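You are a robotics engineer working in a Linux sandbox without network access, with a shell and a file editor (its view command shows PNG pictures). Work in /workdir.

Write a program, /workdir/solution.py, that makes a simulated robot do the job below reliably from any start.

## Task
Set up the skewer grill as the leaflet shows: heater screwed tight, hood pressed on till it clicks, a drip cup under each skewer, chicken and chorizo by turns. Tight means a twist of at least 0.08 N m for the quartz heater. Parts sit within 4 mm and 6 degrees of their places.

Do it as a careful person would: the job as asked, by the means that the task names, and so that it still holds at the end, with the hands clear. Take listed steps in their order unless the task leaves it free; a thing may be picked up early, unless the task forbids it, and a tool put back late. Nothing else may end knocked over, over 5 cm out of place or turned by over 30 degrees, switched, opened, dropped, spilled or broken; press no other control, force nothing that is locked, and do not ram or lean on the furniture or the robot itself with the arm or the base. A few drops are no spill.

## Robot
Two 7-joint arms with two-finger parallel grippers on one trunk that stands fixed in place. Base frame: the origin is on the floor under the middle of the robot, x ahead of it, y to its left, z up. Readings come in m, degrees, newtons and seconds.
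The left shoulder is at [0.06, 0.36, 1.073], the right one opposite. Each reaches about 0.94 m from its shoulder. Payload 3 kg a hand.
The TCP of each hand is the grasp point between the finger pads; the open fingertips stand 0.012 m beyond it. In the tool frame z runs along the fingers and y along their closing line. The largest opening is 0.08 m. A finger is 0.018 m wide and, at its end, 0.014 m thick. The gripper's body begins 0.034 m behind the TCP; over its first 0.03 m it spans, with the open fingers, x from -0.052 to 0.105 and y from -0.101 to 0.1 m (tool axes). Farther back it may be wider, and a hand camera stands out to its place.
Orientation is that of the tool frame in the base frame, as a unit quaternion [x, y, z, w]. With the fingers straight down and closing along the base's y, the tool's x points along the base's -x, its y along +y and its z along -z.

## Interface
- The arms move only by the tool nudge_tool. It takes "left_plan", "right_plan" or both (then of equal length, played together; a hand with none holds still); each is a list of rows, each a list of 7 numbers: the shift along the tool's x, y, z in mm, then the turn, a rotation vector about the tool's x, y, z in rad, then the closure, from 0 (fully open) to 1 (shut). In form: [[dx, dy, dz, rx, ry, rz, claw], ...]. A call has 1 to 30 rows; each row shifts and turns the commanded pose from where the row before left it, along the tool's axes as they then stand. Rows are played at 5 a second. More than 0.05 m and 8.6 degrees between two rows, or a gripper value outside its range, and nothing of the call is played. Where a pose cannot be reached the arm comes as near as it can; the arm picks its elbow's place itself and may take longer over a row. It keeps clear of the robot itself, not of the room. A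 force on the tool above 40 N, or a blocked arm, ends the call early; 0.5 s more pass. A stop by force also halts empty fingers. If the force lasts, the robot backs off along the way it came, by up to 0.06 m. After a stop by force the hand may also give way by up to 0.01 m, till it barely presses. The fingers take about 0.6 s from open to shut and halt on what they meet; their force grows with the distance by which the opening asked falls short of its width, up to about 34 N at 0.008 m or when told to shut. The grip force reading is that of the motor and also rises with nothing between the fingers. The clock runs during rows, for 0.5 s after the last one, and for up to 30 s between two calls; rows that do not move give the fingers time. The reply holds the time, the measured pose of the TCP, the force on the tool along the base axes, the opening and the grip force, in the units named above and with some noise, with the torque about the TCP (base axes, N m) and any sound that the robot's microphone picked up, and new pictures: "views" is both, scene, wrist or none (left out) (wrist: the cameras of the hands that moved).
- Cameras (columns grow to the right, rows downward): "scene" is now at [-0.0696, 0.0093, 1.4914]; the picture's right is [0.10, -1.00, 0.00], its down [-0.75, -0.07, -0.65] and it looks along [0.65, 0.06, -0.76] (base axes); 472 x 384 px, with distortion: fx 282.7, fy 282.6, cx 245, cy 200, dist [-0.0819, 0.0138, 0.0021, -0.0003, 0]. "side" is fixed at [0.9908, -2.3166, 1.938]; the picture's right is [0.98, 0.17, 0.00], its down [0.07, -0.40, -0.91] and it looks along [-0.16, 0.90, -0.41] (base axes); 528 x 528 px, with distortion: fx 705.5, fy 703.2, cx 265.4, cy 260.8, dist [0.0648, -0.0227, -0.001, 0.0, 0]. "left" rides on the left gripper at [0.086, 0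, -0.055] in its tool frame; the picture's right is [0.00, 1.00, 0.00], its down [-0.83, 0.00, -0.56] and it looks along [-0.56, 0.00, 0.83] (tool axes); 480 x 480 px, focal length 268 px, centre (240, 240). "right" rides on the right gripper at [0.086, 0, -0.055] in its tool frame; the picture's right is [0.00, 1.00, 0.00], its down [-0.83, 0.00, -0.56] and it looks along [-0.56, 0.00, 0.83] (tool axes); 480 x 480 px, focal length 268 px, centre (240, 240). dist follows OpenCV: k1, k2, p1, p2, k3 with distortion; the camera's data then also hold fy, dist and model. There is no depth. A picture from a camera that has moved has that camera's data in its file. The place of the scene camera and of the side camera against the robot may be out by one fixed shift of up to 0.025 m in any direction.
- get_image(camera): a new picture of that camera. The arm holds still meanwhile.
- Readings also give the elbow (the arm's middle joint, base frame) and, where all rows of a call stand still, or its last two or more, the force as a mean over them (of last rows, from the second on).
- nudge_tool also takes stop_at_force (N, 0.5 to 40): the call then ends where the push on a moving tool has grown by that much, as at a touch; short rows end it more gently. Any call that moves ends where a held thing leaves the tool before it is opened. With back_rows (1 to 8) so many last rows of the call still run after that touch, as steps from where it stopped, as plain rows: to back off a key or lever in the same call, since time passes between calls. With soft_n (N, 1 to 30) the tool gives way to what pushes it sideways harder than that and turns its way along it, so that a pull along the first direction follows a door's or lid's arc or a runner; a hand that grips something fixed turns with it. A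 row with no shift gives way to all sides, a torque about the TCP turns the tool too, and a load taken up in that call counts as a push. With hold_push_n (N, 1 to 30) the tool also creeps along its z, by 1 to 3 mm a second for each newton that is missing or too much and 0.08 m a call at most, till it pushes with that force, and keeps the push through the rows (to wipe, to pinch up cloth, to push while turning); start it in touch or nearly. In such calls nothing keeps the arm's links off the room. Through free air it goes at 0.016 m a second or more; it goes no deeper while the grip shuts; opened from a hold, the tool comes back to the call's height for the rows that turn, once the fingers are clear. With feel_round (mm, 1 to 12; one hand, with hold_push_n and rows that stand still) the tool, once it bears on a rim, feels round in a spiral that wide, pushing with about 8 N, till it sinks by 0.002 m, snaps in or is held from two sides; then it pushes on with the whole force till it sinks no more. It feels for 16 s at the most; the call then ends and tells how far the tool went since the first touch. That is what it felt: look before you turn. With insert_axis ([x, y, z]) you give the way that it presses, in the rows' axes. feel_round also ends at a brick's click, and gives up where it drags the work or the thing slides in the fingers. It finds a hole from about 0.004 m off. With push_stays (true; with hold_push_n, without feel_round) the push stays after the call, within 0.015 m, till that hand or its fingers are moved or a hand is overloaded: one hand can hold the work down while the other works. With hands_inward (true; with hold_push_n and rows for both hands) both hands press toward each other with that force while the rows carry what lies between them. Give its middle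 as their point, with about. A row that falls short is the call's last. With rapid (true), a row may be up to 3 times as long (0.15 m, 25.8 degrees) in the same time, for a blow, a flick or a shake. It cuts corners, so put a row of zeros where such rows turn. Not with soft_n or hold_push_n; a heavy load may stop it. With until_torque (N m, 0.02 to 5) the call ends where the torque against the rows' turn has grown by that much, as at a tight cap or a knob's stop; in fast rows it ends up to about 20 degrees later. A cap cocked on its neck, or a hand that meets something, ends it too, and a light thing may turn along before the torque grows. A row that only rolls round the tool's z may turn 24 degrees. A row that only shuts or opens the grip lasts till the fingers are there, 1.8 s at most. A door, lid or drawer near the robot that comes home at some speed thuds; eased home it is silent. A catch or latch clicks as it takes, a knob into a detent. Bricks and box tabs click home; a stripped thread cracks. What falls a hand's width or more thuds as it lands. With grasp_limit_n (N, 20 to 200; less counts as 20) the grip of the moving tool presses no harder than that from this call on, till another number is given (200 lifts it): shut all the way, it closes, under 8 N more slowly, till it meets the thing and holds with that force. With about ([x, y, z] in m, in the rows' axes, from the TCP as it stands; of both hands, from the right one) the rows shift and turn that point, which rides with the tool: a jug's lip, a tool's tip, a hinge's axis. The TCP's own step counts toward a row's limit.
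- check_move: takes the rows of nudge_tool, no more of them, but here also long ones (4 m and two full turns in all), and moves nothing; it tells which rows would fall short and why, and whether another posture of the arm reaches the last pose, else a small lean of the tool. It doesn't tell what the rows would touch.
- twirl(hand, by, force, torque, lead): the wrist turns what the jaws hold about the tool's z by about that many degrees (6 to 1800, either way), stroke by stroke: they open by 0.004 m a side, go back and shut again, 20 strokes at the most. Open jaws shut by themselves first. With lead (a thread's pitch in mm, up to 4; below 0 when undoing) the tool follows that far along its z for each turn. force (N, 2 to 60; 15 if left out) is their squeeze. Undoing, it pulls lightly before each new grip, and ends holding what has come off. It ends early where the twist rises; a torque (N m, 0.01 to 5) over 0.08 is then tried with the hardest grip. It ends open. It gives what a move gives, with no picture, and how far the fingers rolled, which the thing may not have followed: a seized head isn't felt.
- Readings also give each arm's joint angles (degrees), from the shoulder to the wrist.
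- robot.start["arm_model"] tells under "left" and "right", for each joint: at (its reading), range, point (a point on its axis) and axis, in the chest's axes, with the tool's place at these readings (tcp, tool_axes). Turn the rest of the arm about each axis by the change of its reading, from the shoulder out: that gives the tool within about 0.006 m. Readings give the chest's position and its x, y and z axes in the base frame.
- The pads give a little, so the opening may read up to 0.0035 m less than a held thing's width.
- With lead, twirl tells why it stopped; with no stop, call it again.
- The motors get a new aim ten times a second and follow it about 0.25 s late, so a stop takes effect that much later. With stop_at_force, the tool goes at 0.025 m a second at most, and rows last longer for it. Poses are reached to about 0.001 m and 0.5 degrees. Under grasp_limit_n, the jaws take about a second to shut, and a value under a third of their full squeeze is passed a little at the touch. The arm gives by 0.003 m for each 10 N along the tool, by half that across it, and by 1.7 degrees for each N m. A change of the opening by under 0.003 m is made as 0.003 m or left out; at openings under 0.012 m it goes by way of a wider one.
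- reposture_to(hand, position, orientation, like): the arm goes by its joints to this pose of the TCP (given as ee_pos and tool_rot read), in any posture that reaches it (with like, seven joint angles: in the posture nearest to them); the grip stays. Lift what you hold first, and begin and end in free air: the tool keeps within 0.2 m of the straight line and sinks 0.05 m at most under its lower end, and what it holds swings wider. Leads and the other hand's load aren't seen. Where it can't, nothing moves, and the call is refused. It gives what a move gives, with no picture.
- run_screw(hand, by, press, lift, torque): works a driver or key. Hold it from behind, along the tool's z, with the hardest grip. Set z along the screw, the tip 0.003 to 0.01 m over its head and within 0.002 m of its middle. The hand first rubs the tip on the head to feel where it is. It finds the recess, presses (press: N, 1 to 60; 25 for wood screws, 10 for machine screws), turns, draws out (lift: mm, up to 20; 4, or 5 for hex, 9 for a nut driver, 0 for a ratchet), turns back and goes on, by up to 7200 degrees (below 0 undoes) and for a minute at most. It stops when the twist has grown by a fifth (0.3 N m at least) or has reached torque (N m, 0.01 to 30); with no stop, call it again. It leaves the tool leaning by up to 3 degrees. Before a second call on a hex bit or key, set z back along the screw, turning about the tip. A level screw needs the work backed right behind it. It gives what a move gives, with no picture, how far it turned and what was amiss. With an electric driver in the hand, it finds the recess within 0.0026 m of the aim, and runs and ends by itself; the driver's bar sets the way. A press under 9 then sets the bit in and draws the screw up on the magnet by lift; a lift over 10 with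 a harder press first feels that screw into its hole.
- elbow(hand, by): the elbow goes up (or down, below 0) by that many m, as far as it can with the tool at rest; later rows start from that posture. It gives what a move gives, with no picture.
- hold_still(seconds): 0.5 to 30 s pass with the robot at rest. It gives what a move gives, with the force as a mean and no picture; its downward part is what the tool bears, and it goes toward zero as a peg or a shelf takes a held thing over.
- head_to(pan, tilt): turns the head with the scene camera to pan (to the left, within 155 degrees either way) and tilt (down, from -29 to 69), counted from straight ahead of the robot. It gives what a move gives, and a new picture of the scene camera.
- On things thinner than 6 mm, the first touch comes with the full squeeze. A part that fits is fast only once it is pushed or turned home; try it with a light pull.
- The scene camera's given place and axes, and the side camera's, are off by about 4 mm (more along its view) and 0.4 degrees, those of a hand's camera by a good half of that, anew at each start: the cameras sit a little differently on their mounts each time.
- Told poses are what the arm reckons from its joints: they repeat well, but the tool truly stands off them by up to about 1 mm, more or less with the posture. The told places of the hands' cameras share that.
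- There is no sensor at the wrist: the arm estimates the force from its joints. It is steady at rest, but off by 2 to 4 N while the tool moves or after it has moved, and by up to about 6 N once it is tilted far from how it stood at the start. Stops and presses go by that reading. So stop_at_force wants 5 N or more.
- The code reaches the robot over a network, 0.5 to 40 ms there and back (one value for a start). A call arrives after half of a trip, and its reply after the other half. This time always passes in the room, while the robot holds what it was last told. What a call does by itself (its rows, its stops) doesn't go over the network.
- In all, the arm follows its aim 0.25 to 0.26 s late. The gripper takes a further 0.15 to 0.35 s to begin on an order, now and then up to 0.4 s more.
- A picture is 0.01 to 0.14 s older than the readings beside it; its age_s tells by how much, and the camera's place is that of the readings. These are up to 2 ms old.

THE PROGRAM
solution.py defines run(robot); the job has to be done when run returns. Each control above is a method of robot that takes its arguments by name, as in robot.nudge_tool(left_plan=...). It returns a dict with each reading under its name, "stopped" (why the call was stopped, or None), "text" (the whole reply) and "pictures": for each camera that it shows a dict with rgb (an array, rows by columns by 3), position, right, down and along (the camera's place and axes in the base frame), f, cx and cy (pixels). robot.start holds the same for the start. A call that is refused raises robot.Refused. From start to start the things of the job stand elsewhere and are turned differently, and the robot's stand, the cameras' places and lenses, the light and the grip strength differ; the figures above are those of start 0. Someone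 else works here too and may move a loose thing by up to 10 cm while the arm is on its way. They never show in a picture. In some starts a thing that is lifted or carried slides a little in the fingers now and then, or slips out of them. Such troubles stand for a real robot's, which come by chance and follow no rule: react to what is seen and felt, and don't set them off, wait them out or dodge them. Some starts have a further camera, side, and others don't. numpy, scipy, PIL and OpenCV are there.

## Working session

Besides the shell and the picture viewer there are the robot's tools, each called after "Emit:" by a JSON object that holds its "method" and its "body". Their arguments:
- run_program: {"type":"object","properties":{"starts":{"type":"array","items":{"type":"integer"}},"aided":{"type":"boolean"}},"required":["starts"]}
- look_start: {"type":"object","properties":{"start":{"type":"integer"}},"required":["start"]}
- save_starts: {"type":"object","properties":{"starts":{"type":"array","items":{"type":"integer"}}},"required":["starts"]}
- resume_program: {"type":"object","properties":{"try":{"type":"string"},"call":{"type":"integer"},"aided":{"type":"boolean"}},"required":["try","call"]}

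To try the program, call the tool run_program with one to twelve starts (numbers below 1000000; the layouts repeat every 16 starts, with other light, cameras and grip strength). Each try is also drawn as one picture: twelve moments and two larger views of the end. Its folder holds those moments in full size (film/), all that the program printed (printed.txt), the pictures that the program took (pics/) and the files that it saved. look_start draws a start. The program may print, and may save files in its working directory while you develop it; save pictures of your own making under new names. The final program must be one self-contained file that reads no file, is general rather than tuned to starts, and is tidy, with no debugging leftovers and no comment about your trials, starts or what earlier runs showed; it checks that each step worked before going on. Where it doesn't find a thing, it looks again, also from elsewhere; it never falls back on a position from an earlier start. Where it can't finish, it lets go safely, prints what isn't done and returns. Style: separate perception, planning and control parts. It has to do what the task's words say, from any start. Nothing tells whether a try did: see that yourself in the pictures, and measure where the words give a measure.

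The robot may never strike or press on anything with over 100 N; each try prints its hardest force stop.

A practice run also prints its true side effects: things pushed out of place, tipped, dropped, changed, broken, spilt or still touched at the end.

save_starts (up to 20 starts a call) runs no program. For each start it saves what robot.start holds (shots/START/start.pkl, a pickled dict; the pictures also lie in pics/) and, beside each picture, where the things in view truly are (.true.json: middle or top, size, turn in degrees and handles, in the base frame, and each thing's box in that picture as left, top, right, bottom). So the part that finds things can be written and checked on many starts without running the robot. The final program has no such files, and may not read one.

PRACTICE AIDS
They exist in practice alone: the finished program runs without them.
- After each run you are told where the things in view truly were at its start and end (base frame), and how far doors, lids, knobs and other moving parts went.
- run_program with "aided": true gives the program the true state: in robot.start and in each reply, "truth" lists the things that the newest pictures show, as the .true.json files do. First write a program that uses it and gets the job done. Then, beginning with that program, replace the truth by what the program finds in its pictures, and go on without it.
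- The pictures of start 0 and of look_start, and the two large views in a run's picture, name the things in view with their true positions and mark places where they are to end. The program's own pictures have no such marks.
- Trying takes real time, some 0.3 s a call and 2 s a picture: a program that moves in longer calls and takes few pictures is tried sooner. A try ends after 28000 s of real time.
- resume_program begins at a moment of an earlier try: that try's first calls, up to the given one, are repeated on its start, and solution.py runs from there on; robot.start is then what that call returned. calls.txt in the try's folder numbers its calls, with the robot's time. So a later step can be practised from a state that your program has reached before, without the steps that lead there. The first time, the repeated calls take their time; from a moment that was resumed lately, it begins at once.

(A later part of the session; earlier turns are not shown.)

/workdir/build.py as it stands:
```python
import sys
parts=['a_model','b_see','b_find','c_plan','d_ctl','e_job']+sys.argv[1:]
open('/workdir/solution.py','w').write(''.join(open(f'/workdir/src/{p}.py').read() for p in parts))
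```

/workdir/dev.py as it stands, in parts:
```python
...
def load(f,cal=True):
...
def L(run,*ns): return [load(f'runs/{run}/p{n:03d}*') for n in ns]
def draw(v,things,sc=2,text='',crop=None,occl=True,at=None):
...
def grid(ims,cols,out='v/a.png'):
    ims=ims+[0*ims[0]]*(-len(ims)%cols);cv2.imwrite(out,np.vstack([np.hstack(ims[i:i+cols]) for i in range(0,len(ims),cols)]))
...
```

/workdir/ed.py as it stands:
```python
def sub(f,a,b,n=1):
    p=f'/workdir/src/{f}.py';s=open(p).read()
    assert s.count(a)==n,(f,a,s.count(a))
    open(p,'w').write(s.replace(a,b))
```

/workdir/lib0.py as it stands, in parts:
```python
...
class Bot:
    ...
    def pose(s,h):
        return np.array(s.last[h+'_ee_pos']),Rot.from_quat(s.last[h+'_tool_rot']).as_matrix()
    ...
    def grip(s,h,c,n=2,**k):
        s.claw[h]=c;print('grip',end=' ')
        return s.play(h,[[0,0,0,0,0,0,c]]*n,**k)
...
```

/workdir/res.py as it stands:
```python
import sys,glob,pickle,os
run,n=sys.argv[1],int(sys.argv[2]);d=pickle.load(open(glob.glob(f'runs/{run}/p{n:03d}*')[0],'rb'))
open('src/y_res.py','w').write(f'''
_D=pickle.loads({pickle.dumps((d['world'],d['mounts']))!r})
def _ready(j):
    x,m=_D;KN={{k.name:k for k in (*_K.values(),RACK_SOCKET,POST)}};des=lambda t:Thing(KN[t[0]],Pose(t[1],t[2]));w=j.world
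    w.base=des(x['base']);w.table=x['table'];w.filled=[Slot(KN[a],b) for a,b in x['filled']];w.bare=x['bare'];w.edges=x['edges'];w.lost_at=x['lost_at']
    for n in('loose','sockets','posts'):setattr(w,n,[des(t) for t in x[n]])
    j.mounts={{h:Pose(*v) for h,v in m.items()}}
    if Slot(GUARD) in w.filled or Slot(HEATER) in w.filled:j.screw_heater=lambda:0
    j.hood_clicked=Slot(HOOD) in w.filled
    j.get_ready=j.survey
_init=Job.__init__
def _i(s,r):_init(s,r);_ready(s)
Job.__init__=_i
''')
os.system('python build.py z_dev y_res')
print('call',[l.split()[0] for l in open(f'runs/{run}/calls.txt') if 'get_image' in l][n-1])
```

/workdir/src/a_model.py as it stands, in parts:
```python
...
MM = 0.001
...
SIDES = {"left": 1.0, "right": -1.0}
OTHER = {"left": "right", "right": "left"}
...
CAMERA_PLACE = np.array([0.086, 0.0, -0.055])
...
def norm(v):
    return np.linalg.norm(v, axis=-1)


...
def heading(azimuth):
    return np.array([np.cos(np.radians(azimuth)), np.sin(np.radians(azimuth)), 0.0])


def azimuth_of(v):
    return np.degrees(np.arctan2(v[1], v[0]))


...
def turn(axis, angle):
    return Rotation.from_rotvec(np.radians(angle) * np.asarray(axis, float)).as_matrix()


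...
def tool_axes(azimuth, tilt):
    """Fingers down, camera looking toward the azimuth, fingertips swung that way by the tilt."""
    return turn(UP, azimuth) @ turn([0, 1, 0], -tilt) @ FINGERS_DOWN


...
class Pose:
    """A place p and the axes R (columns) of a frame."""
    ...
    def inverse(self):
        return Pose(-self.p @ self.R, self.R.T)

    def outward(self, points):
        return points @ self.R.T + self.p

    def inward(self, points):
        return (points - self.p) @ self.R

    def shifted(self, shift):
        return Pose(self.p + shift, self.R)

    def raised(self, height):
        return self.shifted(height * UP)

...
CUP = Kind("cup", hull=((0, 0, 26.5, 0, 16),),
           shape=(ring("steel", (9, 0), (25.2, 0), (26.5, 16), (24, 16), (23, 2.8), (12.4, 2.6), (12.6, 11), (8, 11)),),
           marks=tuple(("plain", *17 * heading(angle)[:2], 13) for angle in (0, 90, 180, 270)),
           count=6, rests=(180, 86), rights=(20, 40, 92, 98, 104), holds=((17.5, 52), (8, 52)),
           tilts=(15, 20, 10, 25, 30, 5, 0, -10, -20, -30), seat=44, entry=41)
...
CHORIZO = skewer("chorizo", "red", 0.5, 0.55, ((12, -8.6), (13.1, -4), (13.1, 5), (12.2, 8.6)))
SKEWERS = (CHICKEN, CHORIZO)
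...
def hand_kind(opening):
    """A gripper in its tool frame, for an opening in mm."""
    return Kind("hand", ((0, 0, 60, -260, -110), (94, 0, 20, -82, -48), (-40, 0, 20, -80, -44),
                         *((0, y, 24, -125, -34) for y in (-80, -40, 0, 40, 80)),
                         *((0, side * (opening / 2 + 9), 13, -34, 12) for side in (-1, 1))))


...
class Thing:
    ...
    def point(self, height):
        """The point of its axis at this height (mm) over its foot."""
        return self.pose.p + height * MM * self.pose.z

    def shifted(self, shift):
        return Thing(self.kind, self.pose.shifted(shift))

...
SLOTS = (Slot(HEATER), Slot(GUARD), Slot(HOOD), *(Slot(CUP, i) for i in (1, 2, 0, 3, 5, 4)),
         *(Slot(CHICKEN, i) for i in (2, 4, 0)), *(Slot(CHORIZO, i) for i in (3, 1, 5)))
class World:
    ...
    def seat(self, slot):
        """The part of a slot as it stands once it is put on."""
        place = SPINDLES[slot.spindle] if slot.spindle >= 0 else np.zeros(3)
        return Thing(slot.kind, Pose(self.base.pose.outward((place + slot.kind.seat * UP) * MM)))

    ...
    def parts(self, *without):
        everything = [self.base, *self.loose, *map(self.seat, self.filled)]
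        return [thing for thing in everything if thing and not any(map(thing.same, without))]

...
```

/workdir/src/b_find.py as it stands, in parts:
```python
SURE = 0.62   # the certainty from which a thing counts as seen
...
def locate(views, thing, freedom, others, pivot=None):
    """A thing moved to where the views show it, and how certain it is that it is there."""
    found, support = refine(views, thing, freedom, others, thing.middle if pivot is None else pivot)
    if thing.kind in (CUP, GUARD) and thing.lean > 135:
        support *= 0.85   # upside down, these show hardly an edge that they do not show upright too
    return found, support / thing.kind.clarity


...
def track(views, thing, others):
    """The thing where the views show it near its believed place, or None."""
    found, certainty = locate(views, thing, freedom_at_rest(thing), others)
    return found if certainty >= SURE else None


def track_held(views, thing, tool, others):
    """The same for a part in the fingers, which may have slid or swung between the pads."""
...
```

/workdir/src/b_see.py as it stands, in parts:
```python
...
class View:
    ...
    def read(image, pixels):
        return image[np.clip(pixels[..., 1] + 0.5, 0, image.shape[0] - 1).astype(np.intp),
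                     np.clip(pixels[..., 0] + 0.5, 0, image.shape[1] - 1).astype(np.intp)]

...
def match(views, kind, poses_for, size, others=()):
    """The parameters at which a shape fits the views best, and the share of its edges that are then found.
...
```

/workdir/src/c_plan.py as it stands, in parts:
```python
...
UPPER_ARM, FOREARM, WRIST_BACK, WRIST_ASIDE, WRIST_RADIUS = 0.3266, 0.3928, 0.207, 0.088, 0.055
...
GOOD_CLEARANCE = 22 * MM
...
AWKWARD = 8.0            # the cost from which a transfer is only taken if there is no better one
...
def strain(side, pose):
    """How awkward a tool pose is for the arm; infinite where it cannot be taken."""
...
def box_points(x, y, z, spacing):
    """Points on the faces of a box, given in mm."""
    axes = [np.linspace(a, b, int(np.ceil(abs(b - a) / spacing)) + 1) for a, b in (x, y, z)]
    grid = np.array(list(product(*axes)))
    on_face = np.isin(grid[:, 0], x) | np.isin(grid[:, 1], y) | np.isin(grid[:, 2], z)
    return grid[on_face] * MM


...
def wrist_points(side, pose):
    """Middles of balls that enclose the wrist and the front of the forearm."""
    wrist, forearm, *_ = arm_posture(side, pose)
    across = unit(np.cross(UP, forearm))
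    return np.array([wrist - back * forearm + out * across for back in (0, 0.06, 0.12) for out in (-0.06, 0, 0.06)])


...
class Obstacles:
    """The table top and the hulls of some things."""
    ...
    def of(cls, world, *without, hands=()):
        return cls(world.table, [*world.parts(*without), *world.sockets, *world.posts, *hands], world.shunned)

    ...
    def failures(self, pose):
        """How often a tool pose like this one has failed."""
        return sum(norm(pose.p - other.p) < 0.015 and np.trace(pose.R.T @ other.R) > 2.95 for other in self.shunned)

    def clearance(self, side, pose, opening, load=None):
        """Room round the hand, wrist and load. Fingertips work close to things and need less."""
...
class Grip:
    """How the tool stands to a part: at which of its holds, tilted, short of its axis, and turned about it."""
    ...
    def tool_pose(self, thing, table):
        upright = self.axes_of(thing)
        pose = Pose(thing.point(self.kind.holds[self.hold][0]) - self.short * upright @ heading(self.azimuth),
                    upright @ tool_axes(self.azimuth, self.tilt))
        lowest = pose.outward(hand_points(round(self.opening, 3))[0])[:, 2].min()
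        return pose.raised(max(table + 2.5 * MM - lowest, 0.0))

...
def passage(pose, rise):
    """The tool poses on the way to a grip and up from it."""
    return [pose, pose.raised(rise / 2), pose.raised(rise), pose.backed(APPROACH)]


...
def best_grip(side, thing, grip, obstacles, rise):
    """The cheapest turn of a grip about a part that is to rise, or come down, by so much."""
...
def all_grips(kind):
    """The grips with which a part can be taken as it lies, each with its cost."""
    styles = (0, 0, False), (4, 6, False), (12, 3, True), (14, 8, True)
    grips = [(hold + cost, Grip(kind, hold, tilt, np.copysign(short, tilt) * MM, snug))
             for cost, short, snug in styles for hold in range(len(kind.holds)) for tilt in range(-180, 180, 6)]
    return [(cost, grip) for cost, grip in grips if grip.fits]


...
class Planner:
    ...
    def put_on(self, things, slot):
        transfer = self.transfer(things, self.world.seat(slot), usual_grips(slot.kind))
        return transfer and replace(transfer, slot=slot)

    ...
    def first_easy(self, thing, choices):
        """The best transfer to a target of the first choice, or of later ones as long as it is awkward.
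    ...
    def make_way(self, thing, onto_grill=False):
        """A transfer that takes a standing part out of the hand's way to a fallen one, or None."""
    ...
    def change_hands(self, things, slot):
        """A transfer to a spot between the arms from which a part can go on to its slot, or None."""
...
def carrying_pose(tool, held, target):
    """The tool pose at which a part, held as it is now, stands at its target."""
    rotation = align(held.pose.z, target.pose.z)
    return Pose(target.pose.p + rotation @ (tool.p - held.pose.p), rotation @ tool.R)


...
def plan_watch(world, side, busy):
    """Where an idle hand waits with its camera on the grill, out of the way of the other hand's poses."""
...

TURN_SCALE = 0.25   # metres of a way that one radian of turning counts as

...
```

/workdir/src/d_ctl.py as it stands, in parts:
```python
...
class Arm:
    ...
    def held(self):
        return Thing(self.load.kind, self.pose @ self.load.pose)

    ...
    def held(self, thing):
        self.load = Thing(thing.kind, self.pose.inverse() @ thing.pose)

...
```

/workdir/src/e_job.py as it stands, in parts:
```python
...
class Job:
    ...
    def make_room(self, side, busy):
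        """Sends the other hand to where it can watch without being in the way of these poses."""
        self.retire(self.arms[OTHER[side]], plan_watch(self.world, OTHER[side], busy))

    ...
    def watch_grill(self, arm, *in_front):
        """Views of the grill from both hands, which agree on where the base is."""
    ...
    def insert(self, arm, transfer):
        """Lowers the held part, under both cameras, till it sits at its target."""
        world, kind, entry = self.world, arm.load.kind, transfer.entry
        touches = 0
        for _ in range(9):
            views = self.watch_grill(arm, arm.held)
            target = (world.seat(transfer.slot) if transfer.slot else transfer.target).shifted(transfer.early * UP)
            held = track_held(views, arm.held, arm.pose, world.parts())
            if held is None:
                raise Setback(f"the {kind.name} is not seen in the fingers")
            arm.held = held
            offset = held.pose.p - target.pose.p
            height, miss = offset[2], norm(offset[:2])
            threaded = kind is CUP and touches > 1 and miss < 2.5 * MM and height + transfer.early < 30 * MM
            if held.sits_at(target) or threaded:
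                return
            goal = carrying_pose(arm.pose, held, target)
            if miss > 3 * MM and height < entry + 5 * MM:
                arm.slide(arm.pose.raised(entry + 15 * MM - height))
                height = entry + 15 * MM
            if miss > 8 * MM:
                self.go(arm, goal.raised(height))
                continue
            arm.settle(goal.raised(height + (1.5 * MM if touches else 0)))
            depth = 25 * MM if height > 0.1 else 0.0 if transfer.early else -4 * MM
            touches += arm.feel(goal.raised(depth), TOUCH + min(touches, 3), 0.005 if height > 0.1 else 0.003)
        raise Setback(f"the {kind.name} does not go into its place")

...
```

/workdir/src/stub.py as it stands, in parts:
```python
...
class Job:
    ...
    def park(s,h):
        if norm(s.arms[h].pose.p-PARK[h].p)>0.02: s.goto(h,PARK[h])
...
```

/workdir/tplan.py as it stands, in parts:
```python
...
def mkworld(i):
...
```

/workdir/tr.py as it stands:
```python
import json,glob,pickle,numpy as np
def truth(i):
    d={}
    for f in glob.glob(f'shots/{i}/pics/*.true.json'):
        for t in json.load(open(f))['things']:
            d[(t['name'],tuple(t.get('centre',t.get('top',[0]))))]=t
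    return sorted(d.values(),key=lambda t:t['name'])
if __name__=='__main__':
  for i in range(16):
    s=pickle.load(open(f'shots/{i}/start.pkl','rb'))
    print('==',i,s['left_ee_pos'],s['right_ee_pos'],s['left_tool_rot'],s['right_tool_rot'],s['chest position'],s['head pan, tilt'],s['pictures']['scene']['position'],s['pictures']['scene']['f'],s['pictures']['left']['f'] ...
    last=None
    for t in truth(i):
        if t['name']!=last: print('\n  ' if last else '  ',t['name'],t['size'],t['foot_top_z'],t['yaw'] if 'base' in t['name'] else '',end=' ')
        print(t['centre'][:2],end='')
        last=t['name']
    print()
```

View /workdir/v/a.png

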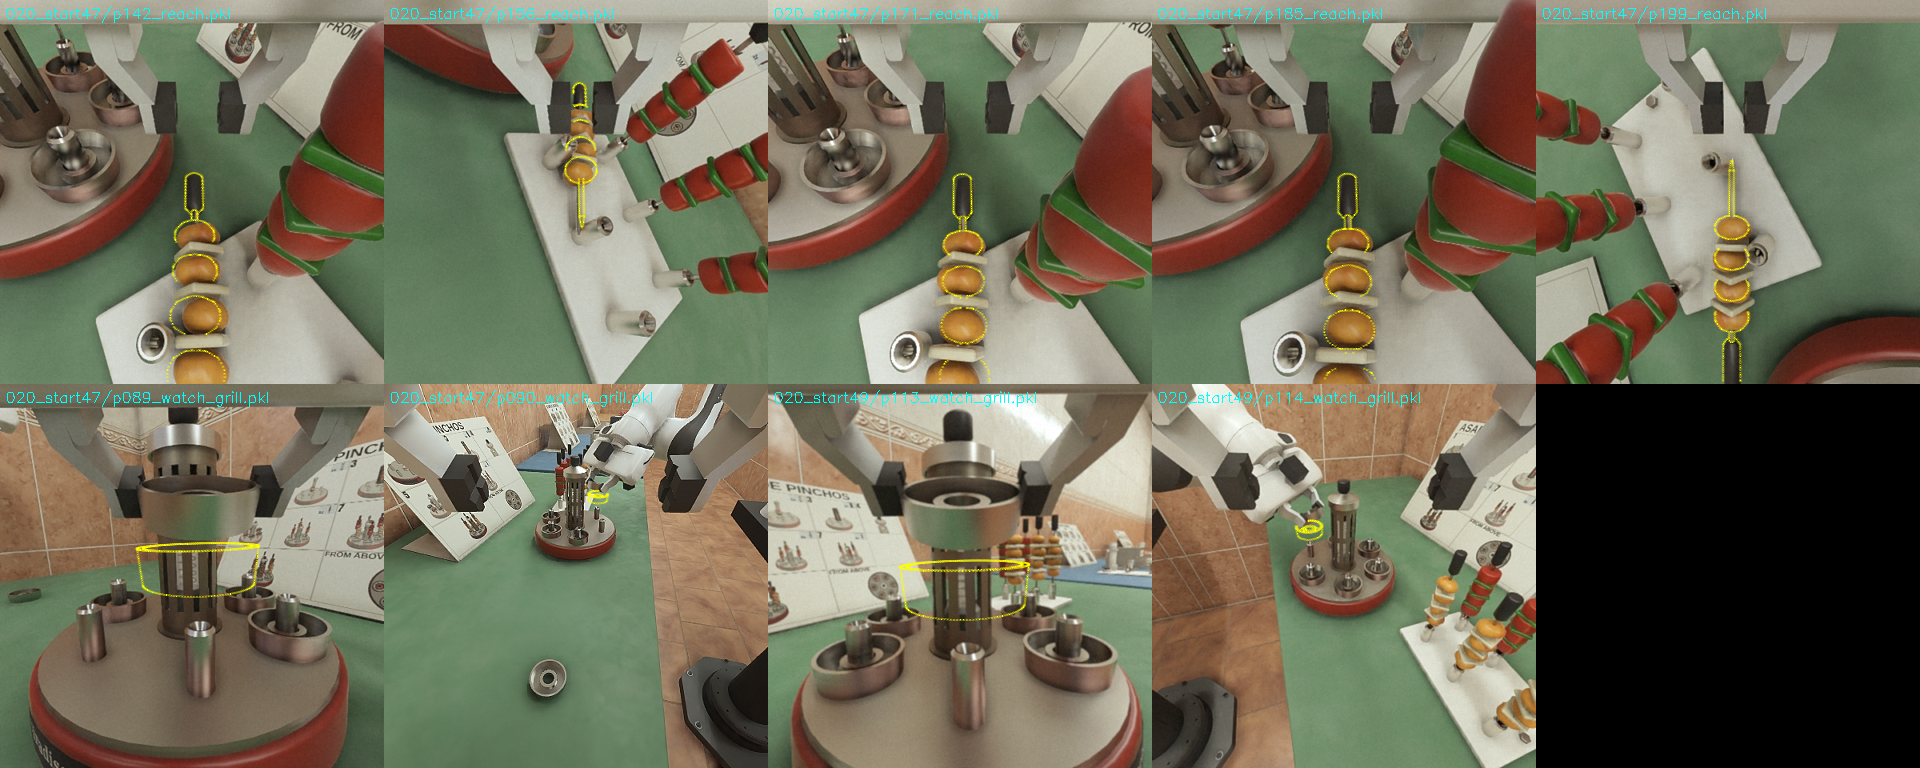

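```bash
cd /workdir && grep -E 'p(8[6-9]|90) ' runs/020_start47/log.txt | cut -c1-190; grep -E 'p(11[0-4]) ' runs/020_start49/log.txt | cut -c1-190; python - <<'EOF'
import pickle,glob,re,numpy as np
for f in sorted(glob.glob('runs/01[679]*/log.txt')+glob.glob('runs/020*/log.txt')):
    for l in open(f):
        m=re.match(r'\[\d+ p(\d+) .*TRANSFER ch.* (left|right) .* hold [345]',l)
        if m:
            g=glob.glob(f[:-7]+f'p{int(m[1])+3:03d}_watch*')
            if g:d=pickle.load(open(g[0],'rb'));print(g[0][5:21],d[m[2]+'_gripper_width'],d[m[2]+'_grasp_force'],end=' | ')
print()
from dev import *
for r,n in(('020_start47',88),('020_start49',112)):
  for v in L(r,n,n+1):
    tool=Pose(np.array(v.d[v.h+'_ee_pos']),Rotation.from_quat(v.d[v.h+'_tool_rot']).as_matrix())
    print(v.f,v.d[v.h+'_gripper_width'],[(tool.inward(np.array(t.t['centre']))/MM,t.t['tilt']) for t in v.T if t.kind is CUP and norm(t.t['centre']-tool.p)<.04])
EOF
```

```text
[613 p86 c254]      insert cup v2 0.96 0.96 0.22 moved [-2.2 -2.5  4.2] lean 3.7 err [-0.7 -0.2  0.7] tilt 4
[621 p86 c256]     stop stopped in row 28 (right hand): the force on the t  [ 682.2 -122.   799. ] [1.8, 0.1, 0.5]
[621 p88 c258]      insert cup v2 0.93 0.83 0.82 moved [ -9.2  -8.6 -24.5] lean 20.5 err [-10.   -9.  -23.8] tilt 0
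[628 p88 c261]     right {'by': 0.1} elbow [0.318, -0.396, 1.2701] [0.318, -0.396, 1.2701] [-17.1, 39.9, 30.6, 120.5, -39.9, -14.2, 1.2] None 
[628 p90 c263]      insert cup v2 UNSEEN 0.39 0.38 0.35  err [ -3.8  -2.3 -27.6] tilt 21
[763 p110 c307]      insert cup v2 0.88 0.88 0.20 moved [-0.6 -0.1  0.1] lean 0.4 err [-1.5 -0.3  0.6] tilt 0
[772 p110 c311]     stop stopped in row 27 (left hand): the force on the to  [614.3  -7.8 801.6] [-0.3, 0.6, -0.7]
[772 p112 c313]      insert cup v2 0.79 0.72 0.71 moved [-16.9  13.8 -25.6] lean 28.1 err [-17.5  14.2 -24.8] tilt 0
[782 p114 c317]      <genexpr> base v1 0.73 moved [-0.6  0.5  0.1] lean 0.0 err [-1.2 -0.2  0.4] tilt 0
[782 p114 c317]      insert cup v2 UNSEEN 0.33 0.25 0.24  err [ -6.9   5.1 -32.9] tilt 28
[795 p114 c320]     left {'by': 0.1} elbow [0.286, 0.474, 1.2801] [0.291, 0.4181, 1.296] [-22.3, 33.2, 24.1, 128.1, 20.1, 10.9, -76.3] None 
016_start21/p255 0.0027 35.1 | 016_start25/p236 0.0028 38.0 | 017_start30/p135 0.0029 33.7 | 017_start31/p135 0.0027 34.9 | 019_start38/p012 0.0029 32.0 | 019_start38/p034 0.0029 32.4 | 019_start38/p046 0.0029 31.8 | 019_start38/p065 0.0032 31.9 | 020_start47/p158 0.0 23.8 | 
runs/020_start47/p088_watch_grill.pkl 0.0801 []
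runs/020_start47/p089_watch_grill.pkl 0.0493 [(array([ 4.02, -0.7 ,  4.16]), 21)]
runs/020_start49/p112_watch_grill.pkl 0.0797 []
runs/020_start49/p113_watch_grill.pkl 0.0497 [(array([ 2.75, -0.17,  9.09]), 28)]
```

```bash
cd /workdir && cat > /tmp/e6.py <<'EOF'
import sys;sys.path.insert(0,'/workdir')
from ed import sub
sub('b_find','''    found, certainty = None, SURE
    for swing, slide in product((0, 15, -15, 30, -30), (0, -10, -20)):
        if swing and certainty > 0.9:
            break
        swung = tool @ Pose(np.zeros(3), turn([0, 1, 0], swing)) @ tool.inverse() @ thing.pose.raised(slide * MM)
        other, other_certainty = locate(views, Thing(thing.kind, swung), freedom, others, tool.p)
        if other_certainty >= certainty:
            found, certainty = other, 1.04 * other_certainty
    return found
''','''    found, certainty = None, SURE
    for angles in ((0,), (15, -15, 30, -30)):
        for angle, slide in product(angles, (0, -10, -20)):
            swung = tool @ Pose(np.zeros(3), turn([0, 1, 0], angle)) @ tool.inverse() @ thing.pose.raised(slide * MM)
            other, other_certainty = locate(views, Thing(thing.kind, swung), freedom, others, tool.p)
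            if other_certainty >= certainty and other.between_pads(tool, 3):
                found, certainty = other, 1.04 * other_certainty
        if found:
            break
    return found
''')
sub('a_model','''    def sits_at(self, seat):''','''    def between_pads(self, tool, margin):
        """Whether its axis passes the finger pads of a tool, with a margin in mm."""
        x, _, z = tool.inward(self.pose.p + np.outer(np.arange(self.kind.length) * MM, self.pose.z)).T / MM
        return np.any((np.abs(x) < 9 + margin) & (np.abs(z) < 12 + margin))

    def sits_at(self, seat):''')
sub('e_job','if abs(arm.opening - grip.width) > 5 * MM:','if abs(arm.opening - grip.width) > 5 * MM or arm.opening < MM:')
sub('d_ctl','''or self.opening < opening - 6 * MM):''','''or self.opening < max(opening - 6 * MM, MM)):''')
sub('c_plan','''    rest += [box_points((-20, 20), (-102, 102), (-125, -34), 21),
''','''    rest += [box_points((-20, 20), (-102, 102), (-34, -34), 10.5),
             box_points((-20, 20), (-102, 102), (-125, -52), 21),
''')
sub('c_plan','''            cost += AWKWARD * obstacles.failures(pose)
''','''            cost += AWKWARD * obstacles.failures(pose) * (10 if grip.snug else 1)
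''')
sub('c_plan','''class Planner:
''','''def first_easy(transfers, limit):
    """The first of these transfers that costs less than the limit, else the cheapest, or None."""
    best = None
    for transfer in filter(None, transfers):
        best = min(best or transfer, transfer, key=attrgetter("cost"))
        if best.cost < limit:
            break
    return best


class Planner:
''')
sub('c_plan','''    def first_easy(self, thing, choices):
        """The best transfer to a target of the first choice, or of later ones as long as it is awkward.

        A skewer only goes into the rack with a grip in which the hand's camera sees its tip.
        """
        best = None
        grips = [(cost, grip) for cost, grip in all_grips(thing.kind)
                 if thing.kind not in SKEWERS or 0 < grip.tilt <= max(thing.kind.tilts)]
        for targets in choices:
            transfers = [best, *(self.transfer([thing], target, grips) for target in targets)]
            best = min(filter(None, transfers), key=attrgetter("cost"), default=None)
            if best and best.cost < AWKWARD:
                break
        return best
''','''    def park(self, thing, targets):
        """The best transfer to one of these targets, or None. Into the rack, the hand's camera has to see the tip."""
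        grips = [(cost, grip) for cost, grip in all_grips(thing.kind)
                 if thing.kind not in SKEWERS or 0 < grip.tilt <= max(thing.kind.tilts)]
        return first_easy((self.transfer([thing], target, grips) for target in targets), 0)
''')
sub('c_plan','return self.first_easy(thing, [stands, *tilted])','return first_easy((self.park(thing, targets) for targets in (stands, *tilted)), AWKWARD)')
sub('c_plan','self.first_easy(other, [stands])','self.park(other, stands)')
sub('c_plan','''        for _, way, in_the_way in sorted''','''        for cost, way, in_the_way in sorted''')
sub('c_plan','''                return min(transfers, key=attrgetter("cost"))
''','''                return replace(first_easy(transfers, 0), cost=cost)
''')
sub('c_plan','''        rescues = self.stand_up, self.lay_nearer, self.make_way
        ideas = [partial(self.put_on, [thing], one) for thing, one in product(fallen, ready) if thing.kind is one.kind]
        ideas += [partial(rescue, thing) for rescue, thing in product(rescues, fallen)]
        ideas.append(partial(self.put_on, standing, slot))
        if slot.kind in SKEWERS:
            ideas += [partial(self.make_way, thing, onto_grill=True) for thing in fallen]
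        else:
            ideas.append(partial(self.change_hands, standing, slot))
        return next(filter(None, (idea() for idea in ideas)), None)
''','''        rescues = chain((self.put_on([thing], one) for thing, one in product(fallen, ready) if thing.kind is one.kind),
                        map(self.stand_up, fallen), map(self.lay_nearer, fallen), map(self.make_way, fallen))
        transfer = first_easy(rescues, 2 * AWKWARD) or self.put_on(standing, slot)
        if slot.kind in SKEWERS:
            return transfer or first_easy((self.make_way(thing, onto_grill=True) for thing in fallen), np.inf)
        return transfer or self.change_hands(standing, slot)
''')
sub('a_model','from itertools import product','from itertools import chain, product')
EOF
python /tmp/e6.py; cat > theld.py <<'EOF'
from dev import *
from multiprocessing import Pool
def one(f):
    n=int(os.path.basename(f)[1:4]);v=load(f)
    if not v.held or v.d[v.h+'_gripper_width']>.07:return
    g=glob.glob(f'{os.path.dirname(f)}/p{n+1:03d}_watch*')
    if not g:return
    u=load(g[0]);tool=Pose(np.array(v.d[v.h+'_ee_pos']),Rotation.from_quat(v.d[v.h+'_tool_rot']).as_matrix())
    b=track([u],v.w.base,v.w.parts(v.w.base)+v.held);b0=track([v],v.w.base,v.w.parts(v.w.base)+v.held) or v.w.base
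    if b:u.pose=b0.pose@b.pose.inverse()@u.pose
    h=track_held([v,u],v.held[0],tool,v.w.parts());T=[t for t in v.T+u.T if t.kind is v.held[0].kind]
    e=h and T and min(norm(h.middle-t.t['centre']) for t in T)/MM
    return f[5:22],v.held[0].kind.name,e and round(float(e),1)
with Pool(2) as p:R=[r for r in p.map(one,sorted(sum((glob.glob(f'runs/{a}*/p*watch_grill.pkl') for a in sys.argv[1:]),[])),20) if r]
print(len(R),np.percentile([r[2] for r in R if r[2]],[50,90,99]),[r for r in R if not r[2] or r[2]>3])
EOF
time python theld.py 020 017_start31
```

```text
424 [1.1 2.1 3.4] [('017_start31/p137_', 'chicken', 4.8), ('017_start31/p139_', 'chicken', 4.9), ('017_start31/p145_', 'chicken', 3.4), ('017_start31/p147_', 'chicken', 4.0), ('020_start47/p089_', 'cup', None), ('020_start47/p091_', 'cup', None), ('020_start47/p158_', 'chicken', None), ('020_start49/p113_', 'cup', None), ('020_start49/p115_', 'cup', None), ('020_start49/p159_', 'chicken', 3.4), ('020_start51/p055_', 'cup', 3.5), ('020_start51/p141_', 'chorizo', 3.2), ('020_start51/p143_', 'chorizo', 3.2)]
real	1m3.764s
user	1m51.018s
sys	0m13.469s
```

```bash
cd /workdir && python tcases.py 020_start47 020_start41 && time python trec.py '12 p124' '15 p184' '21 p302' '23 p226' '017_start38' 020_ '15 p217' '4 p162' '25 p34' '25 p210'
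```

```text
3
015_start12 p124 chicken lean 73: | chic 2>seat r h0 c1 28s | chic 1>seat r h0 c1 25s | chor 3>seat r h0 c42 45s | chor 2>0[ 75 -39] r h0 c34 25s | chic 73>90[ 61 -30] r h3s c27 26s | chic 90>seat r h0 c4 0s
015_start15 p184 chorizo lean 90: | chor 90>90[70 20] r h3 c14 14s | chor 90>seat l h0 c5 0s
015_start15 p217 chorizo lean 76: | chic 0>0[ 75 -25] r h0 c13 41s | chor 76>90[70 20] r h0 c6 20s | chor 90>seat r h0 c6 0s
015_start4 p162 chicken lean 93: | chic 93>90[70 20] r h5 c24 22s | chic 90>seat l h0 c7 0s
016_start21 p302 chorizo lean 91: | chor 91>90[ 61 -39] r h4s c28 24s | chor 90>seat r h0 c9 0s
016_start23 p226 chorizo lean 90: | chor 1>seat r h0 c1 12s | chic 0>0[ 75 -38] r h0 c37 12s | chor 90>90[ 61 -30] r h3s c31 15s | chor 90>seat r h0 c6 0s
016_start25 p34 guard lean 91: | cup 0>0[70 44] l h0 c26 15s | guar 91>92[ 61 -24] l h2 c21 22s | guar 92>seat r h0 c4 0s
016_start25 p210 chorizo lean 91: | chic 0>0[ 82 -32] r h0 c23 21s | chor 91>90[ 61 -36] r h3 c16 18s | chor 90>seat r h0 c6 0s
017_start38 p116 chicken lean 91: | chic 91>90[ 61 -30] r h5s c25 19s | chic 90>seat r h0 c5 0s
020_start47 p132 chicken lean 94: | chor 2>0[ 75 -38] r h0 c14 20s | chic 94>90[ 61 -27] r h3 c12 11s | chic 90>seat r h0 c4 0s
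020_start41 p124 chicken lean 90: | chic 90>seat l h0 c7 0s

real	4m28.584s
user	8m36.248s
sys	0m0.133s
```

```bash
cd /workdir && python res.py 020_start47 133
```

```text
call 393
```

Emit:
{"method": "resume_program", "body": {"try": "020_start47", "call": 393, "aided": true}}

```text
start 47: the program ran to its end; ended at 1467 s after 309 calls; force stops 0; side effects: none; picture: runs/021_start47/film.png
truly, at the start (base frame, m): red grill base middle [0.731, -0.068, 0.779], turned -72.0 degrees; slotted heater guard middle [0.945, 0.22, 0.81], turned -66.0 degrees; drip cup middle [0.705, 0.137, 0.748], turned -102.0 degrees; chicken skewer middle [0.755, -0.251, 0.84], turned 148.0 degrees; drip cup middle [0.602, 0.13, 0.748], turned -90.0 degrees; chorizo skewer middle [0.824, -0.251, 0.84], turned -59.0 degrees; drip cup middle [0.646, 0.223, 0.748], turned -106.0 degrees; chicken skewer middle [0.754, -0.322, 0.84], turned 27.0 degrees; drip cup middle [0.799, 0.122, 0.748], turned -82.0 degrees; chorizo skewer middle [0.826, -0.319, 0.84], turned -163.0 degrees; drip cup middle [0.809, 0.236, 0.748], turned -94.0 degrees; chicken skewer middle [0.755, -0.39, 0.84], turned -23.0 degrees; drip cup middle [0.685, 0.335, 0.748], turned -69.0 degrees; chorizo skewer middle [0.823, -0.389, 0.84], turned -103.0 degrees; quartz heater middle [0.87, 0.17, 0.804], turned -73.0 degrees; guard hood middle [0.884, 0.328, 0.76], turned -62.0 degrees
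truly, at the end (base frame, m): red grill base middle [0.731, -0.068, 0.779], turned -72.0 degrees; slotted heater guard middle [0.732, -0.067, 0.854], turned -78.0 degrees; drip cup middle [0.754, -0.14, 0.792], turned -89.0 degrees; chicken skewer middle [0.784, -0.011, 0.874], turned 168.0 degrees; drip cup middle [0.805, -0.084, 0.792], turned 0.0 degrees; chorizo skewer middle [0.707, 0.005, 0.874], turned -54.0 degrees; drip cup middle [0.681, -0.123, 0.792], turned -115.0 degrees; chicken skewer middle [0.658, -0.048, 0.874], turned 62.0 degrees; drip cup middle [0.782, -0.011, 0.792], turned -105.0 degrees; chorizo skewer middle [0.805, -0.084, 0.874], turned -94.0 degrees; drip cup middle [0.708, 0.006, 0.792], turned -148.0 degrees; chicken skewer middle [0.753, -0.143, 0.874], turned 4.0 degrees; drip cup middle [0.658, -0.052, 0.792], turned -119.0 degrees; chorizo skewer middle [0.68, -0.124, 0.874], turned -87.0 degrees; quartz heater middle [0.731, -0.068, 0.848], turned 91.0 degrees; guard hood middle [0.732, -0.067, 0.936], turned -91.0 degrees
```

```bash
cd /workdir && python sm.py 021
```

```text
== 021_start47 p9 NEW chicken [785 -242 763] lean 90 az 62 | p9 T chorizo right c16 L1 to [755 -388 839]L0 h0 t6 | p23 T chicken right c11 L91 to [610 -280 755]L90 h3 t90 | p29 T chicken1 right c4 L91 to [752 -136 872]L0 h0 t55 | p49 SB the chicken does not go into its place | p57 T chicken1 right c5 L90 to [753 -140 874]L0 h0 t50 | p75 call setback the chorizo left the fingers [803 -343 959] | p81 NEW up | p83 call setback the chorizo left the fingers [749 -368 947] | p105 END cpu 99 {
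```

```bash
cd /workdir && grep -E 'p(3[0-9]|4[0-9]|5[0-1]) ' runs/021_start47/log.txt | grep -v 'genexpr' | cut -c1-200; python - <<'EOF'
from dev import *
grid([draw(v,v.held,sc=1) for v in L('021_start47',34,35,38,39)],4)
EOF
```

```text
[1090 p33 c86]      insert chicken v2 1.42 0.58 0.54 moved [-2.4 -2.7  0.3] lean 2.8 err [-1.5 -1.6  0.3] tilt 1
[1097 p33 c90]     stop stopped in row 15 (right hand): the force on the t  [ 749.5 -145.4  974.5] [4.1, 1.6, 4.3]
[1097 p35 c92]      insert chicken v2 1.32 0.61 0.53 moved [ 0.  -0.3  0.1] lean 0.5 err [-1.7 -2.1  0.6] tilt 2
[1101 p35 c96]     stop stopped in row 3 (right hand): the force on the to  [ 748.4 -144.7  974.5] [3.9, 0.2, 3.6]
[1101 p37 c98]      insert chicken v2 1.39 0.58 0.54 moved [-1.7 -1.7 -0.1] lean 1.2 err [-3.2 -3.4  0.5] tilt 2
[1110 p37 c103]     stop stopped in row 19 (right hand): the force on the t  [ 749.6 -144.5  951. ] [4.0, -2.9, 4.5]
[1110 p39 c105]      insert chicken v2 1.44 0.61 0.54 moved [2.1 2.  0.2] lean 1.8 err [-1.6 -1.1  0.4] tilt 4
[1117 p39 c110]     stop stopped in row 11 (right hand): the force on the t  [ 748.8 -145.4  974.4] [3.2, 1.1, 1.8]
[1117 p41 c112]      insert chicken v2 1.38 0.57 0.57 moved [-1. -1.  0.] lean 0.8 err [-2.3 -1.9  0.6] tilt 2
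[1123 p41 c116]     stop stopped in row 12 (right hand): the force on the t  [ 749.1 -145.2  950.9] [3.4, -2.0, 2.4]
[1123 p43 c118]      insert chicken v2 1.45 0.66 0.58 moved [2.2 1.9 0.4] lean 2.2 err [-2.1 -1.4  0.5] tilt 4
[1131 p43 c123]     stop stopped in row 11 (right hand): the force on the t  [ 749.2 -145.1  974.1] [4.5, 0.1, 1.7]
[1131 p45 c125]      insert chicken v2 1.36 0.59 0.58 moved [-1.  -1.1 -0.2] lean 1.1 err [-2.  -2.2  0.2] tilt 2
[1135 p45 c129]     stop stopped in row 3 (right hand): the force on the to  [ 748.1 -144.1  974.4] [6.2, 0.6, 1.9]
[1135 p47 c131]      insert chicken v2 1.34 0.60 0.59 moved [-0.3 -0.3 -0.1] lean 0.6 err [-2.8 -2.9  0.4] tilt 3
[1141 p47 c135]     stop stopped in row 11 (right hand): the force on the t  [ 749.  -144.2  951.3] [6.0, -0.2, 3.7]
[1141 p49 c137]      insert chicken v2 1.36 0.59 0.56 moved [1.9 3.  0.2] lean 2.0 err [-2.2 -1.   0.5] tilt 4
[1149 p49 c142]     stop stopped in row 12 (right hand): the force on the t  [ 749.1 -145.4  974.7] [2.9, -1.3, 1.3]
[1164 p51 c147]      set_down chicken v2 1.32 1.31 0.55 moved [ 0.6 -0.1  1.3] lean 90.6 err [-0.4  0.4  2.7] tilt 88
[1168 p51 c148]     stop stopped in row 11 (right hand): the force on the t  [ 564.6 -229.4  759.8] [3.3, -0.7, 0.9]
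```

View /workdir/v/a.png

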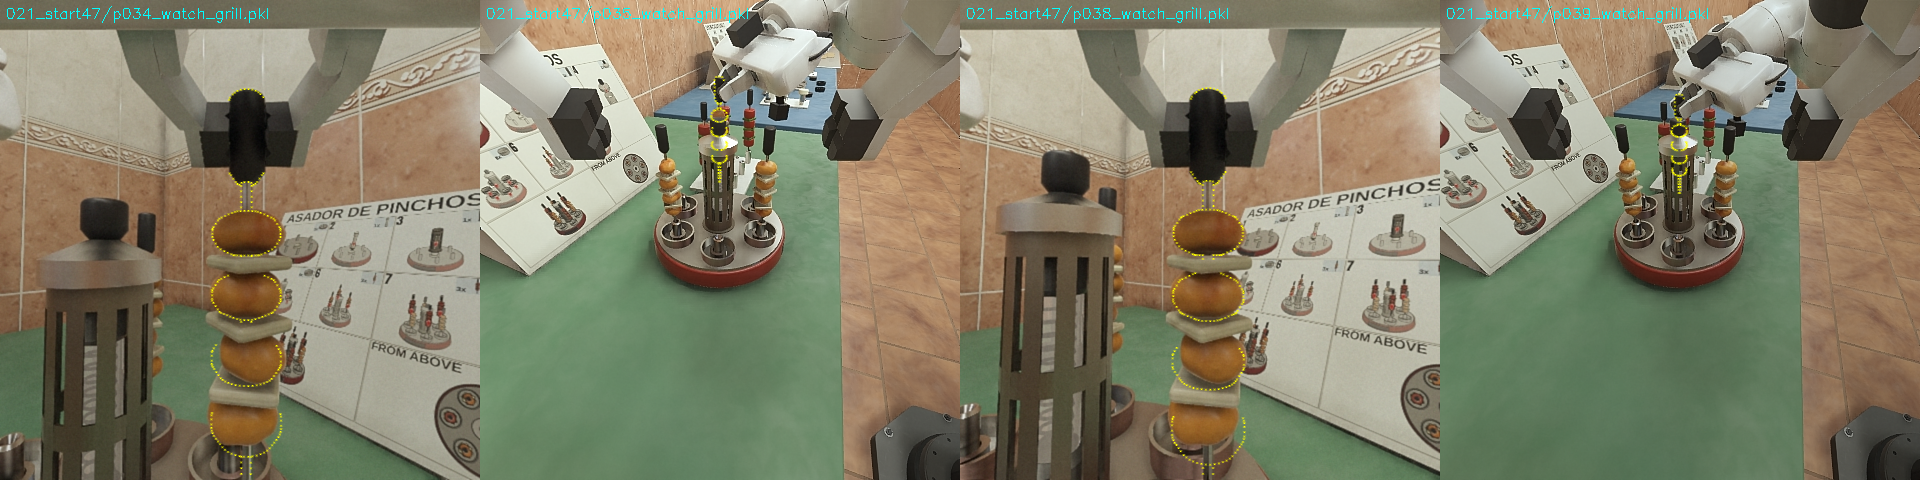

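```bash
cd /workdir && cat > /tmp/e7.py <<'EOF'
import sys;sys.path.insert(0,'/workdir')
from ed import sub
sub('c_plan','''def plan_watch(world, side, busy):
    """Where an idle hand waits with its camera on the grill, out of the way of the other hand's poses."""
    for distance, azimuth in ((0.27, 72), (0.33, 76), (0.39, 78), (0.45, 78)):
        towards = -SIDES[side] * azimuth
        pose = Pose(world.base.point(300) - distance * heading(towards), tool_axes(towards, 15))
        hand, wrist = Obstacles(0.0, [Thing(hand_kind(80), pose)]), wrist_points(side, pose)[:, None]
        rooms = [min(hand.clearance(OTHER[side], at, 0.08),
                     norm(wrist - wrist_points(OTHER[side], at)).min() - 2 * WRIST_RADIUS) for at in busy]
        if strain(side, pose) < np.inf and min(rooms) > 0.05:
            break
    return pose
''','''def plan_watch(world, side, busy, sight=None):
    """Where an idle hand waits with its camera on the grill, out of the way of the other hand's poses.

    If there is a point that it should see, it goes round the grill a little till nothing hides that.
    """
    def pose_at(distance, azimuth):
        towards = -SIDES[side] * azimuth
        return Pose(world.base.point(300) - distance * heading(towards), tool_axes(towards, 15))

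    def out_of_the_way(pose):
        hand, wrist = Obstacles(0.0, [Thing(hand_kind(80), pose)]), wrist_points(side, pose)[:, None]
        rooms = [min(hand.clearance(OTHER[side], at, 0.08),
                     norm(wrist - wrist_points(OTHER[side], at)).min() - 2 * WRIST_RADIUS) for at in busy]
        return strain(side, pose) < AWKWARD and min(rooms) > 0.05

    def sees(pose):
        obstacles, line = Obstacles.of(world), np.linspace(sight, pose.outward(CAMERA_PLACE), 40)[3:]
        return obstacles.distance(line) > 4 * MM and obstacles.clearance(side, pose, 0.08) > GOOD_CLEARANCE

    usual = [pose_at(*place) for place in ((0.27, 72), (0.33, 76), (0.39, 78), (0.45, 78))]
    others = [pose_at(*place) for place in product((0.27, 0.33), (82, 62, 92, 52, 102, 42))]
    seeing = () if sight is None else filter(sees, usual + others)
    return next(filter(out_of_the_way, chain(seeing, usual)), usual[-1])
''')
sub('c_plan','''    def hover(self, table):''','''    @property
    def blind_spot(self):
        """Where the tip of a skewer goes in, if the hand's own camera does not see that."""
        return self.target.point(self.entry / MM) if self.target.kind in SKEWERS and self.put.tilt > 40 else None

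    def hover(self, table):''')
sub('e_job','def make_room(self, side, busy):','def make_room(self, side, busy, sight=None):')
sub('e_job','plan_watch(self.world, OTHER[side], busy))','plan_watch(self.world, OTHER[side], busy, sight))')
sub('e_job','passage(take, 0.15) + passage(put, 0.15))','passage(take, 0.15) + passage(put, 0.15), transfer.blind_spot)')
EOF
python /tmp/e7.py; cat > twatch.py <<'EOF'
from tplan import *
for i in range(0,16,2):
    w=mkworld(i);out='';w.loose=[t for t in w.loose if t.kind is CHORIZO]
    for n in range(9,15):
        w.filled=list(SLOTS[:n]);s=SLOTS[n];seat=w.seat(s)
        for side in SIDES:
            o=Obstacles.of(w);c,g=best_grip(side,seat,Grip(s.kind,tilt=50),o,0.07)
            if not g:out+=' -';continue
            b=passage(g.tool_pose(seat,.74),.15);sight=seat.point(38);p=plan_watch(w,OTHER[side],b,sight)
            out+=f' {side[0]}{abs(azimuth_of(-p.R[:,0])):.0f}'+('' if o.distance(np.linspace(sight,p.outward(CAMERA_PLACE),40)[3:])>.004 else 'X')+f'({strain(OTHER[side],p):.0f})'
        out+=' |'
    print(i,out)
EOF
python twatch.py
```

```text
0  l72(0) r72(0) | l72(0) r72(0) | l76(1) r72X(0) | l62(0) r76(0) | l72(0) r72(0) | l72(0) r92(1) |
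2  l72(0) r76(0) | l72(0) r72(0) | l76(1) r72X(0) | l72(0) r72(0) | l72(0) r72X(0) | l76(1) r42(0) |
4  l72(0) r72(0) | l72(0) r72(0) | l76(1) r42(0) | l52(0) r76(0) | l72(0) r78(1) | l72(0) r62(0) |
6  l72(0) r72(0) | l72(0) r72(0) | l76(1) r72X(0) | l62(0) r76(0) | l72(0) r72(0) | l72(0) r52(0) |
8  l72(0) r76(0) | l72(0) r72(0) | l76(1) r72X(0) | l72(0) r76(0) | l72(0) r72X(0) | l76(1) r92(1) |
10  l72(0) r72(0) | l72(0) r72(0) | l76(1) r42(0) | l62(0) r76(0) | l72(0) r76(0) | l72(0) r52(0) |
12  l72(0) r72(0) | l72(0) r72(0) | l76(1) r72X(0) | l72(0) r76(0) | l72(0) r72(0) | l76(1) r92(1) |
14  l72(0) r76(0) | l72(0) r72(0) | l76(1) r72X(0) | l72(0) r72(0) | l76(1) r62(0) | l76(1) r82(0) |
```

```bash
cd /workdir && cat > /tmp/e8.py <<'EOF'
import sys,re;sys.path.insert(0,'/workdir')
from ed import sub
old=open('old/src_before17/c_plan.py').read();new=open('src/c_plan.py').read()
cut=lambda s:s[s.index('def plan_watch'):s.index('TURN_SCALE = ')]
sub('c_plan',cut(new),cut(old))
sub('c_plan','''    @property
    def blind_spot(self):
        """Where the tip of a skewer goes in, if the hand's own camera does not see that."""
        return self.target.point(self.entry / MM) if self.target.kind in SKEWERS and self.put.tilt > 40 else None

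''','''    def probe(self, misses):
        """How far to aim off. In a steep grip the camera does not see a skewer's tip, and misjudges its distance."""
        blind = self.target.kind in SKEWERS and self.put.tilt > 40
        return blind * (0, -3, -6, 3, 6)[misses % 5] * MM * heading(self.put.azimuth)

''')
sub('e_job','def make_room(self, side, busy, sight=None):','def make_room(self, side, busy):')
sub('e_job','busy, sight))','busy))')
sub('e_job',', transfer.blind_spot)',')')
sub('e_job','''            offset = held.pose.p - target.pose.p
            height, miss = offset[2], norm(offset[:2])
            threaded = kind is CUP and touches > 1 and miss < 2.5 * MM and height + transfer.early < 30 * MM
            if held.sits_at(target) or threaded:
                return
            goal = carrying_pose(arm.pose, held, target)
''','''            offset = held.pose.p - target.pose.p
            height, miss = offset[2], norm(offset[:2])
            if (held.sits_at(target) or kind in SKEWERS and miss < 9 * MM and height < 3 * MM
                    or kind is CUP and touches > 1 and miss < 2.5 * MM and height + transfer.early < 30 * MM):
                return
            goal = carrying_pose(arm.pose, held, target.shifted(transfer.probe(touches)))
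            miss = norm((offset - transfer.probe(touches))[:2])
''')
EOF
python /tmp/e8.py; grep -n "def insert" -A32 src/e_job.py; python res.py 021_start47 24; grep -c . runs/021_start47/calls.txt; head -2 runs/021_start47/calls.txt
```

```text
220:    def insert(self, arm, transfer):
221-        """Lowers the held part, under both cameras, till it sits at its target."""
222-        world, kind, entry = self.world, arm.load.kind, transfer.entry
223-        touches = 0
224-        for _ in range(9):
225-            views = self.watch_grill(arm, arm.held)
226-            target = (world.seat(transfer.slot) if transfer.slot else transfer.target).shifted(transfer.early * UP)
227-            held = track_held(views, arm.held, arm.pose, world.parts())
228-            if held is None:
229-                raise Setback(f"the {kind.name} is not seen in the fingers")
230-            arm.held = held
231-            offset = held.pose.p - target.pose.p
232-            height, miss = offset[2], norm(offset[:2])
233-            if (held.sits_at(target) or kind in SKEWERS and miss < 9 * MM and height < 3 * MM
234-                    or kind is CUP and touches > 1 and miss < 2.5 * MM and height + transfer.early < 30 * MM):
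235-                return
236-            goal = carrying_pose(arm.pose, held, target.shifted(transfer.probe(touches)))
237-            miss = norm((offset - transfer.probe(touches))[:2])
238-            if miss > 3 * MM and height < entry + 5 * MM:
239-                arm.slide(arm.pose.raised(entry + 15 * MM - height))
240-                height = entry + 15 * MM
241-            if miss > 8 * MM:
242-                self.go(arm, goal.raised(height))
243-                continue
244-            arm.settle(goal.raised(height + (1.5 * MM if touches else 0)))
245-            depth = 25 * MM if height > 0.1 else 0.0 if transfer.early else -4 * MM
246-            touches += arm.feel(goal.raised(depth), TOUCH + min(touches, 3), 0.005 if height > 0.1 else 0.003)
247-        raise Setback(f"the {kind.name} does not go into its place")
248-
249-    def carry_out(self, transfer):
250-        world, arm = self.world, self.arms[transfer.side]
251-        take = transfer.take.tool_pose(transfer.thing, world.table)
252-        put = transfer.put.tool_pose(transfer.target, world.table)
call 63
702
1 1.4 s nudge_tool
2 3.5 s reposture_to
```

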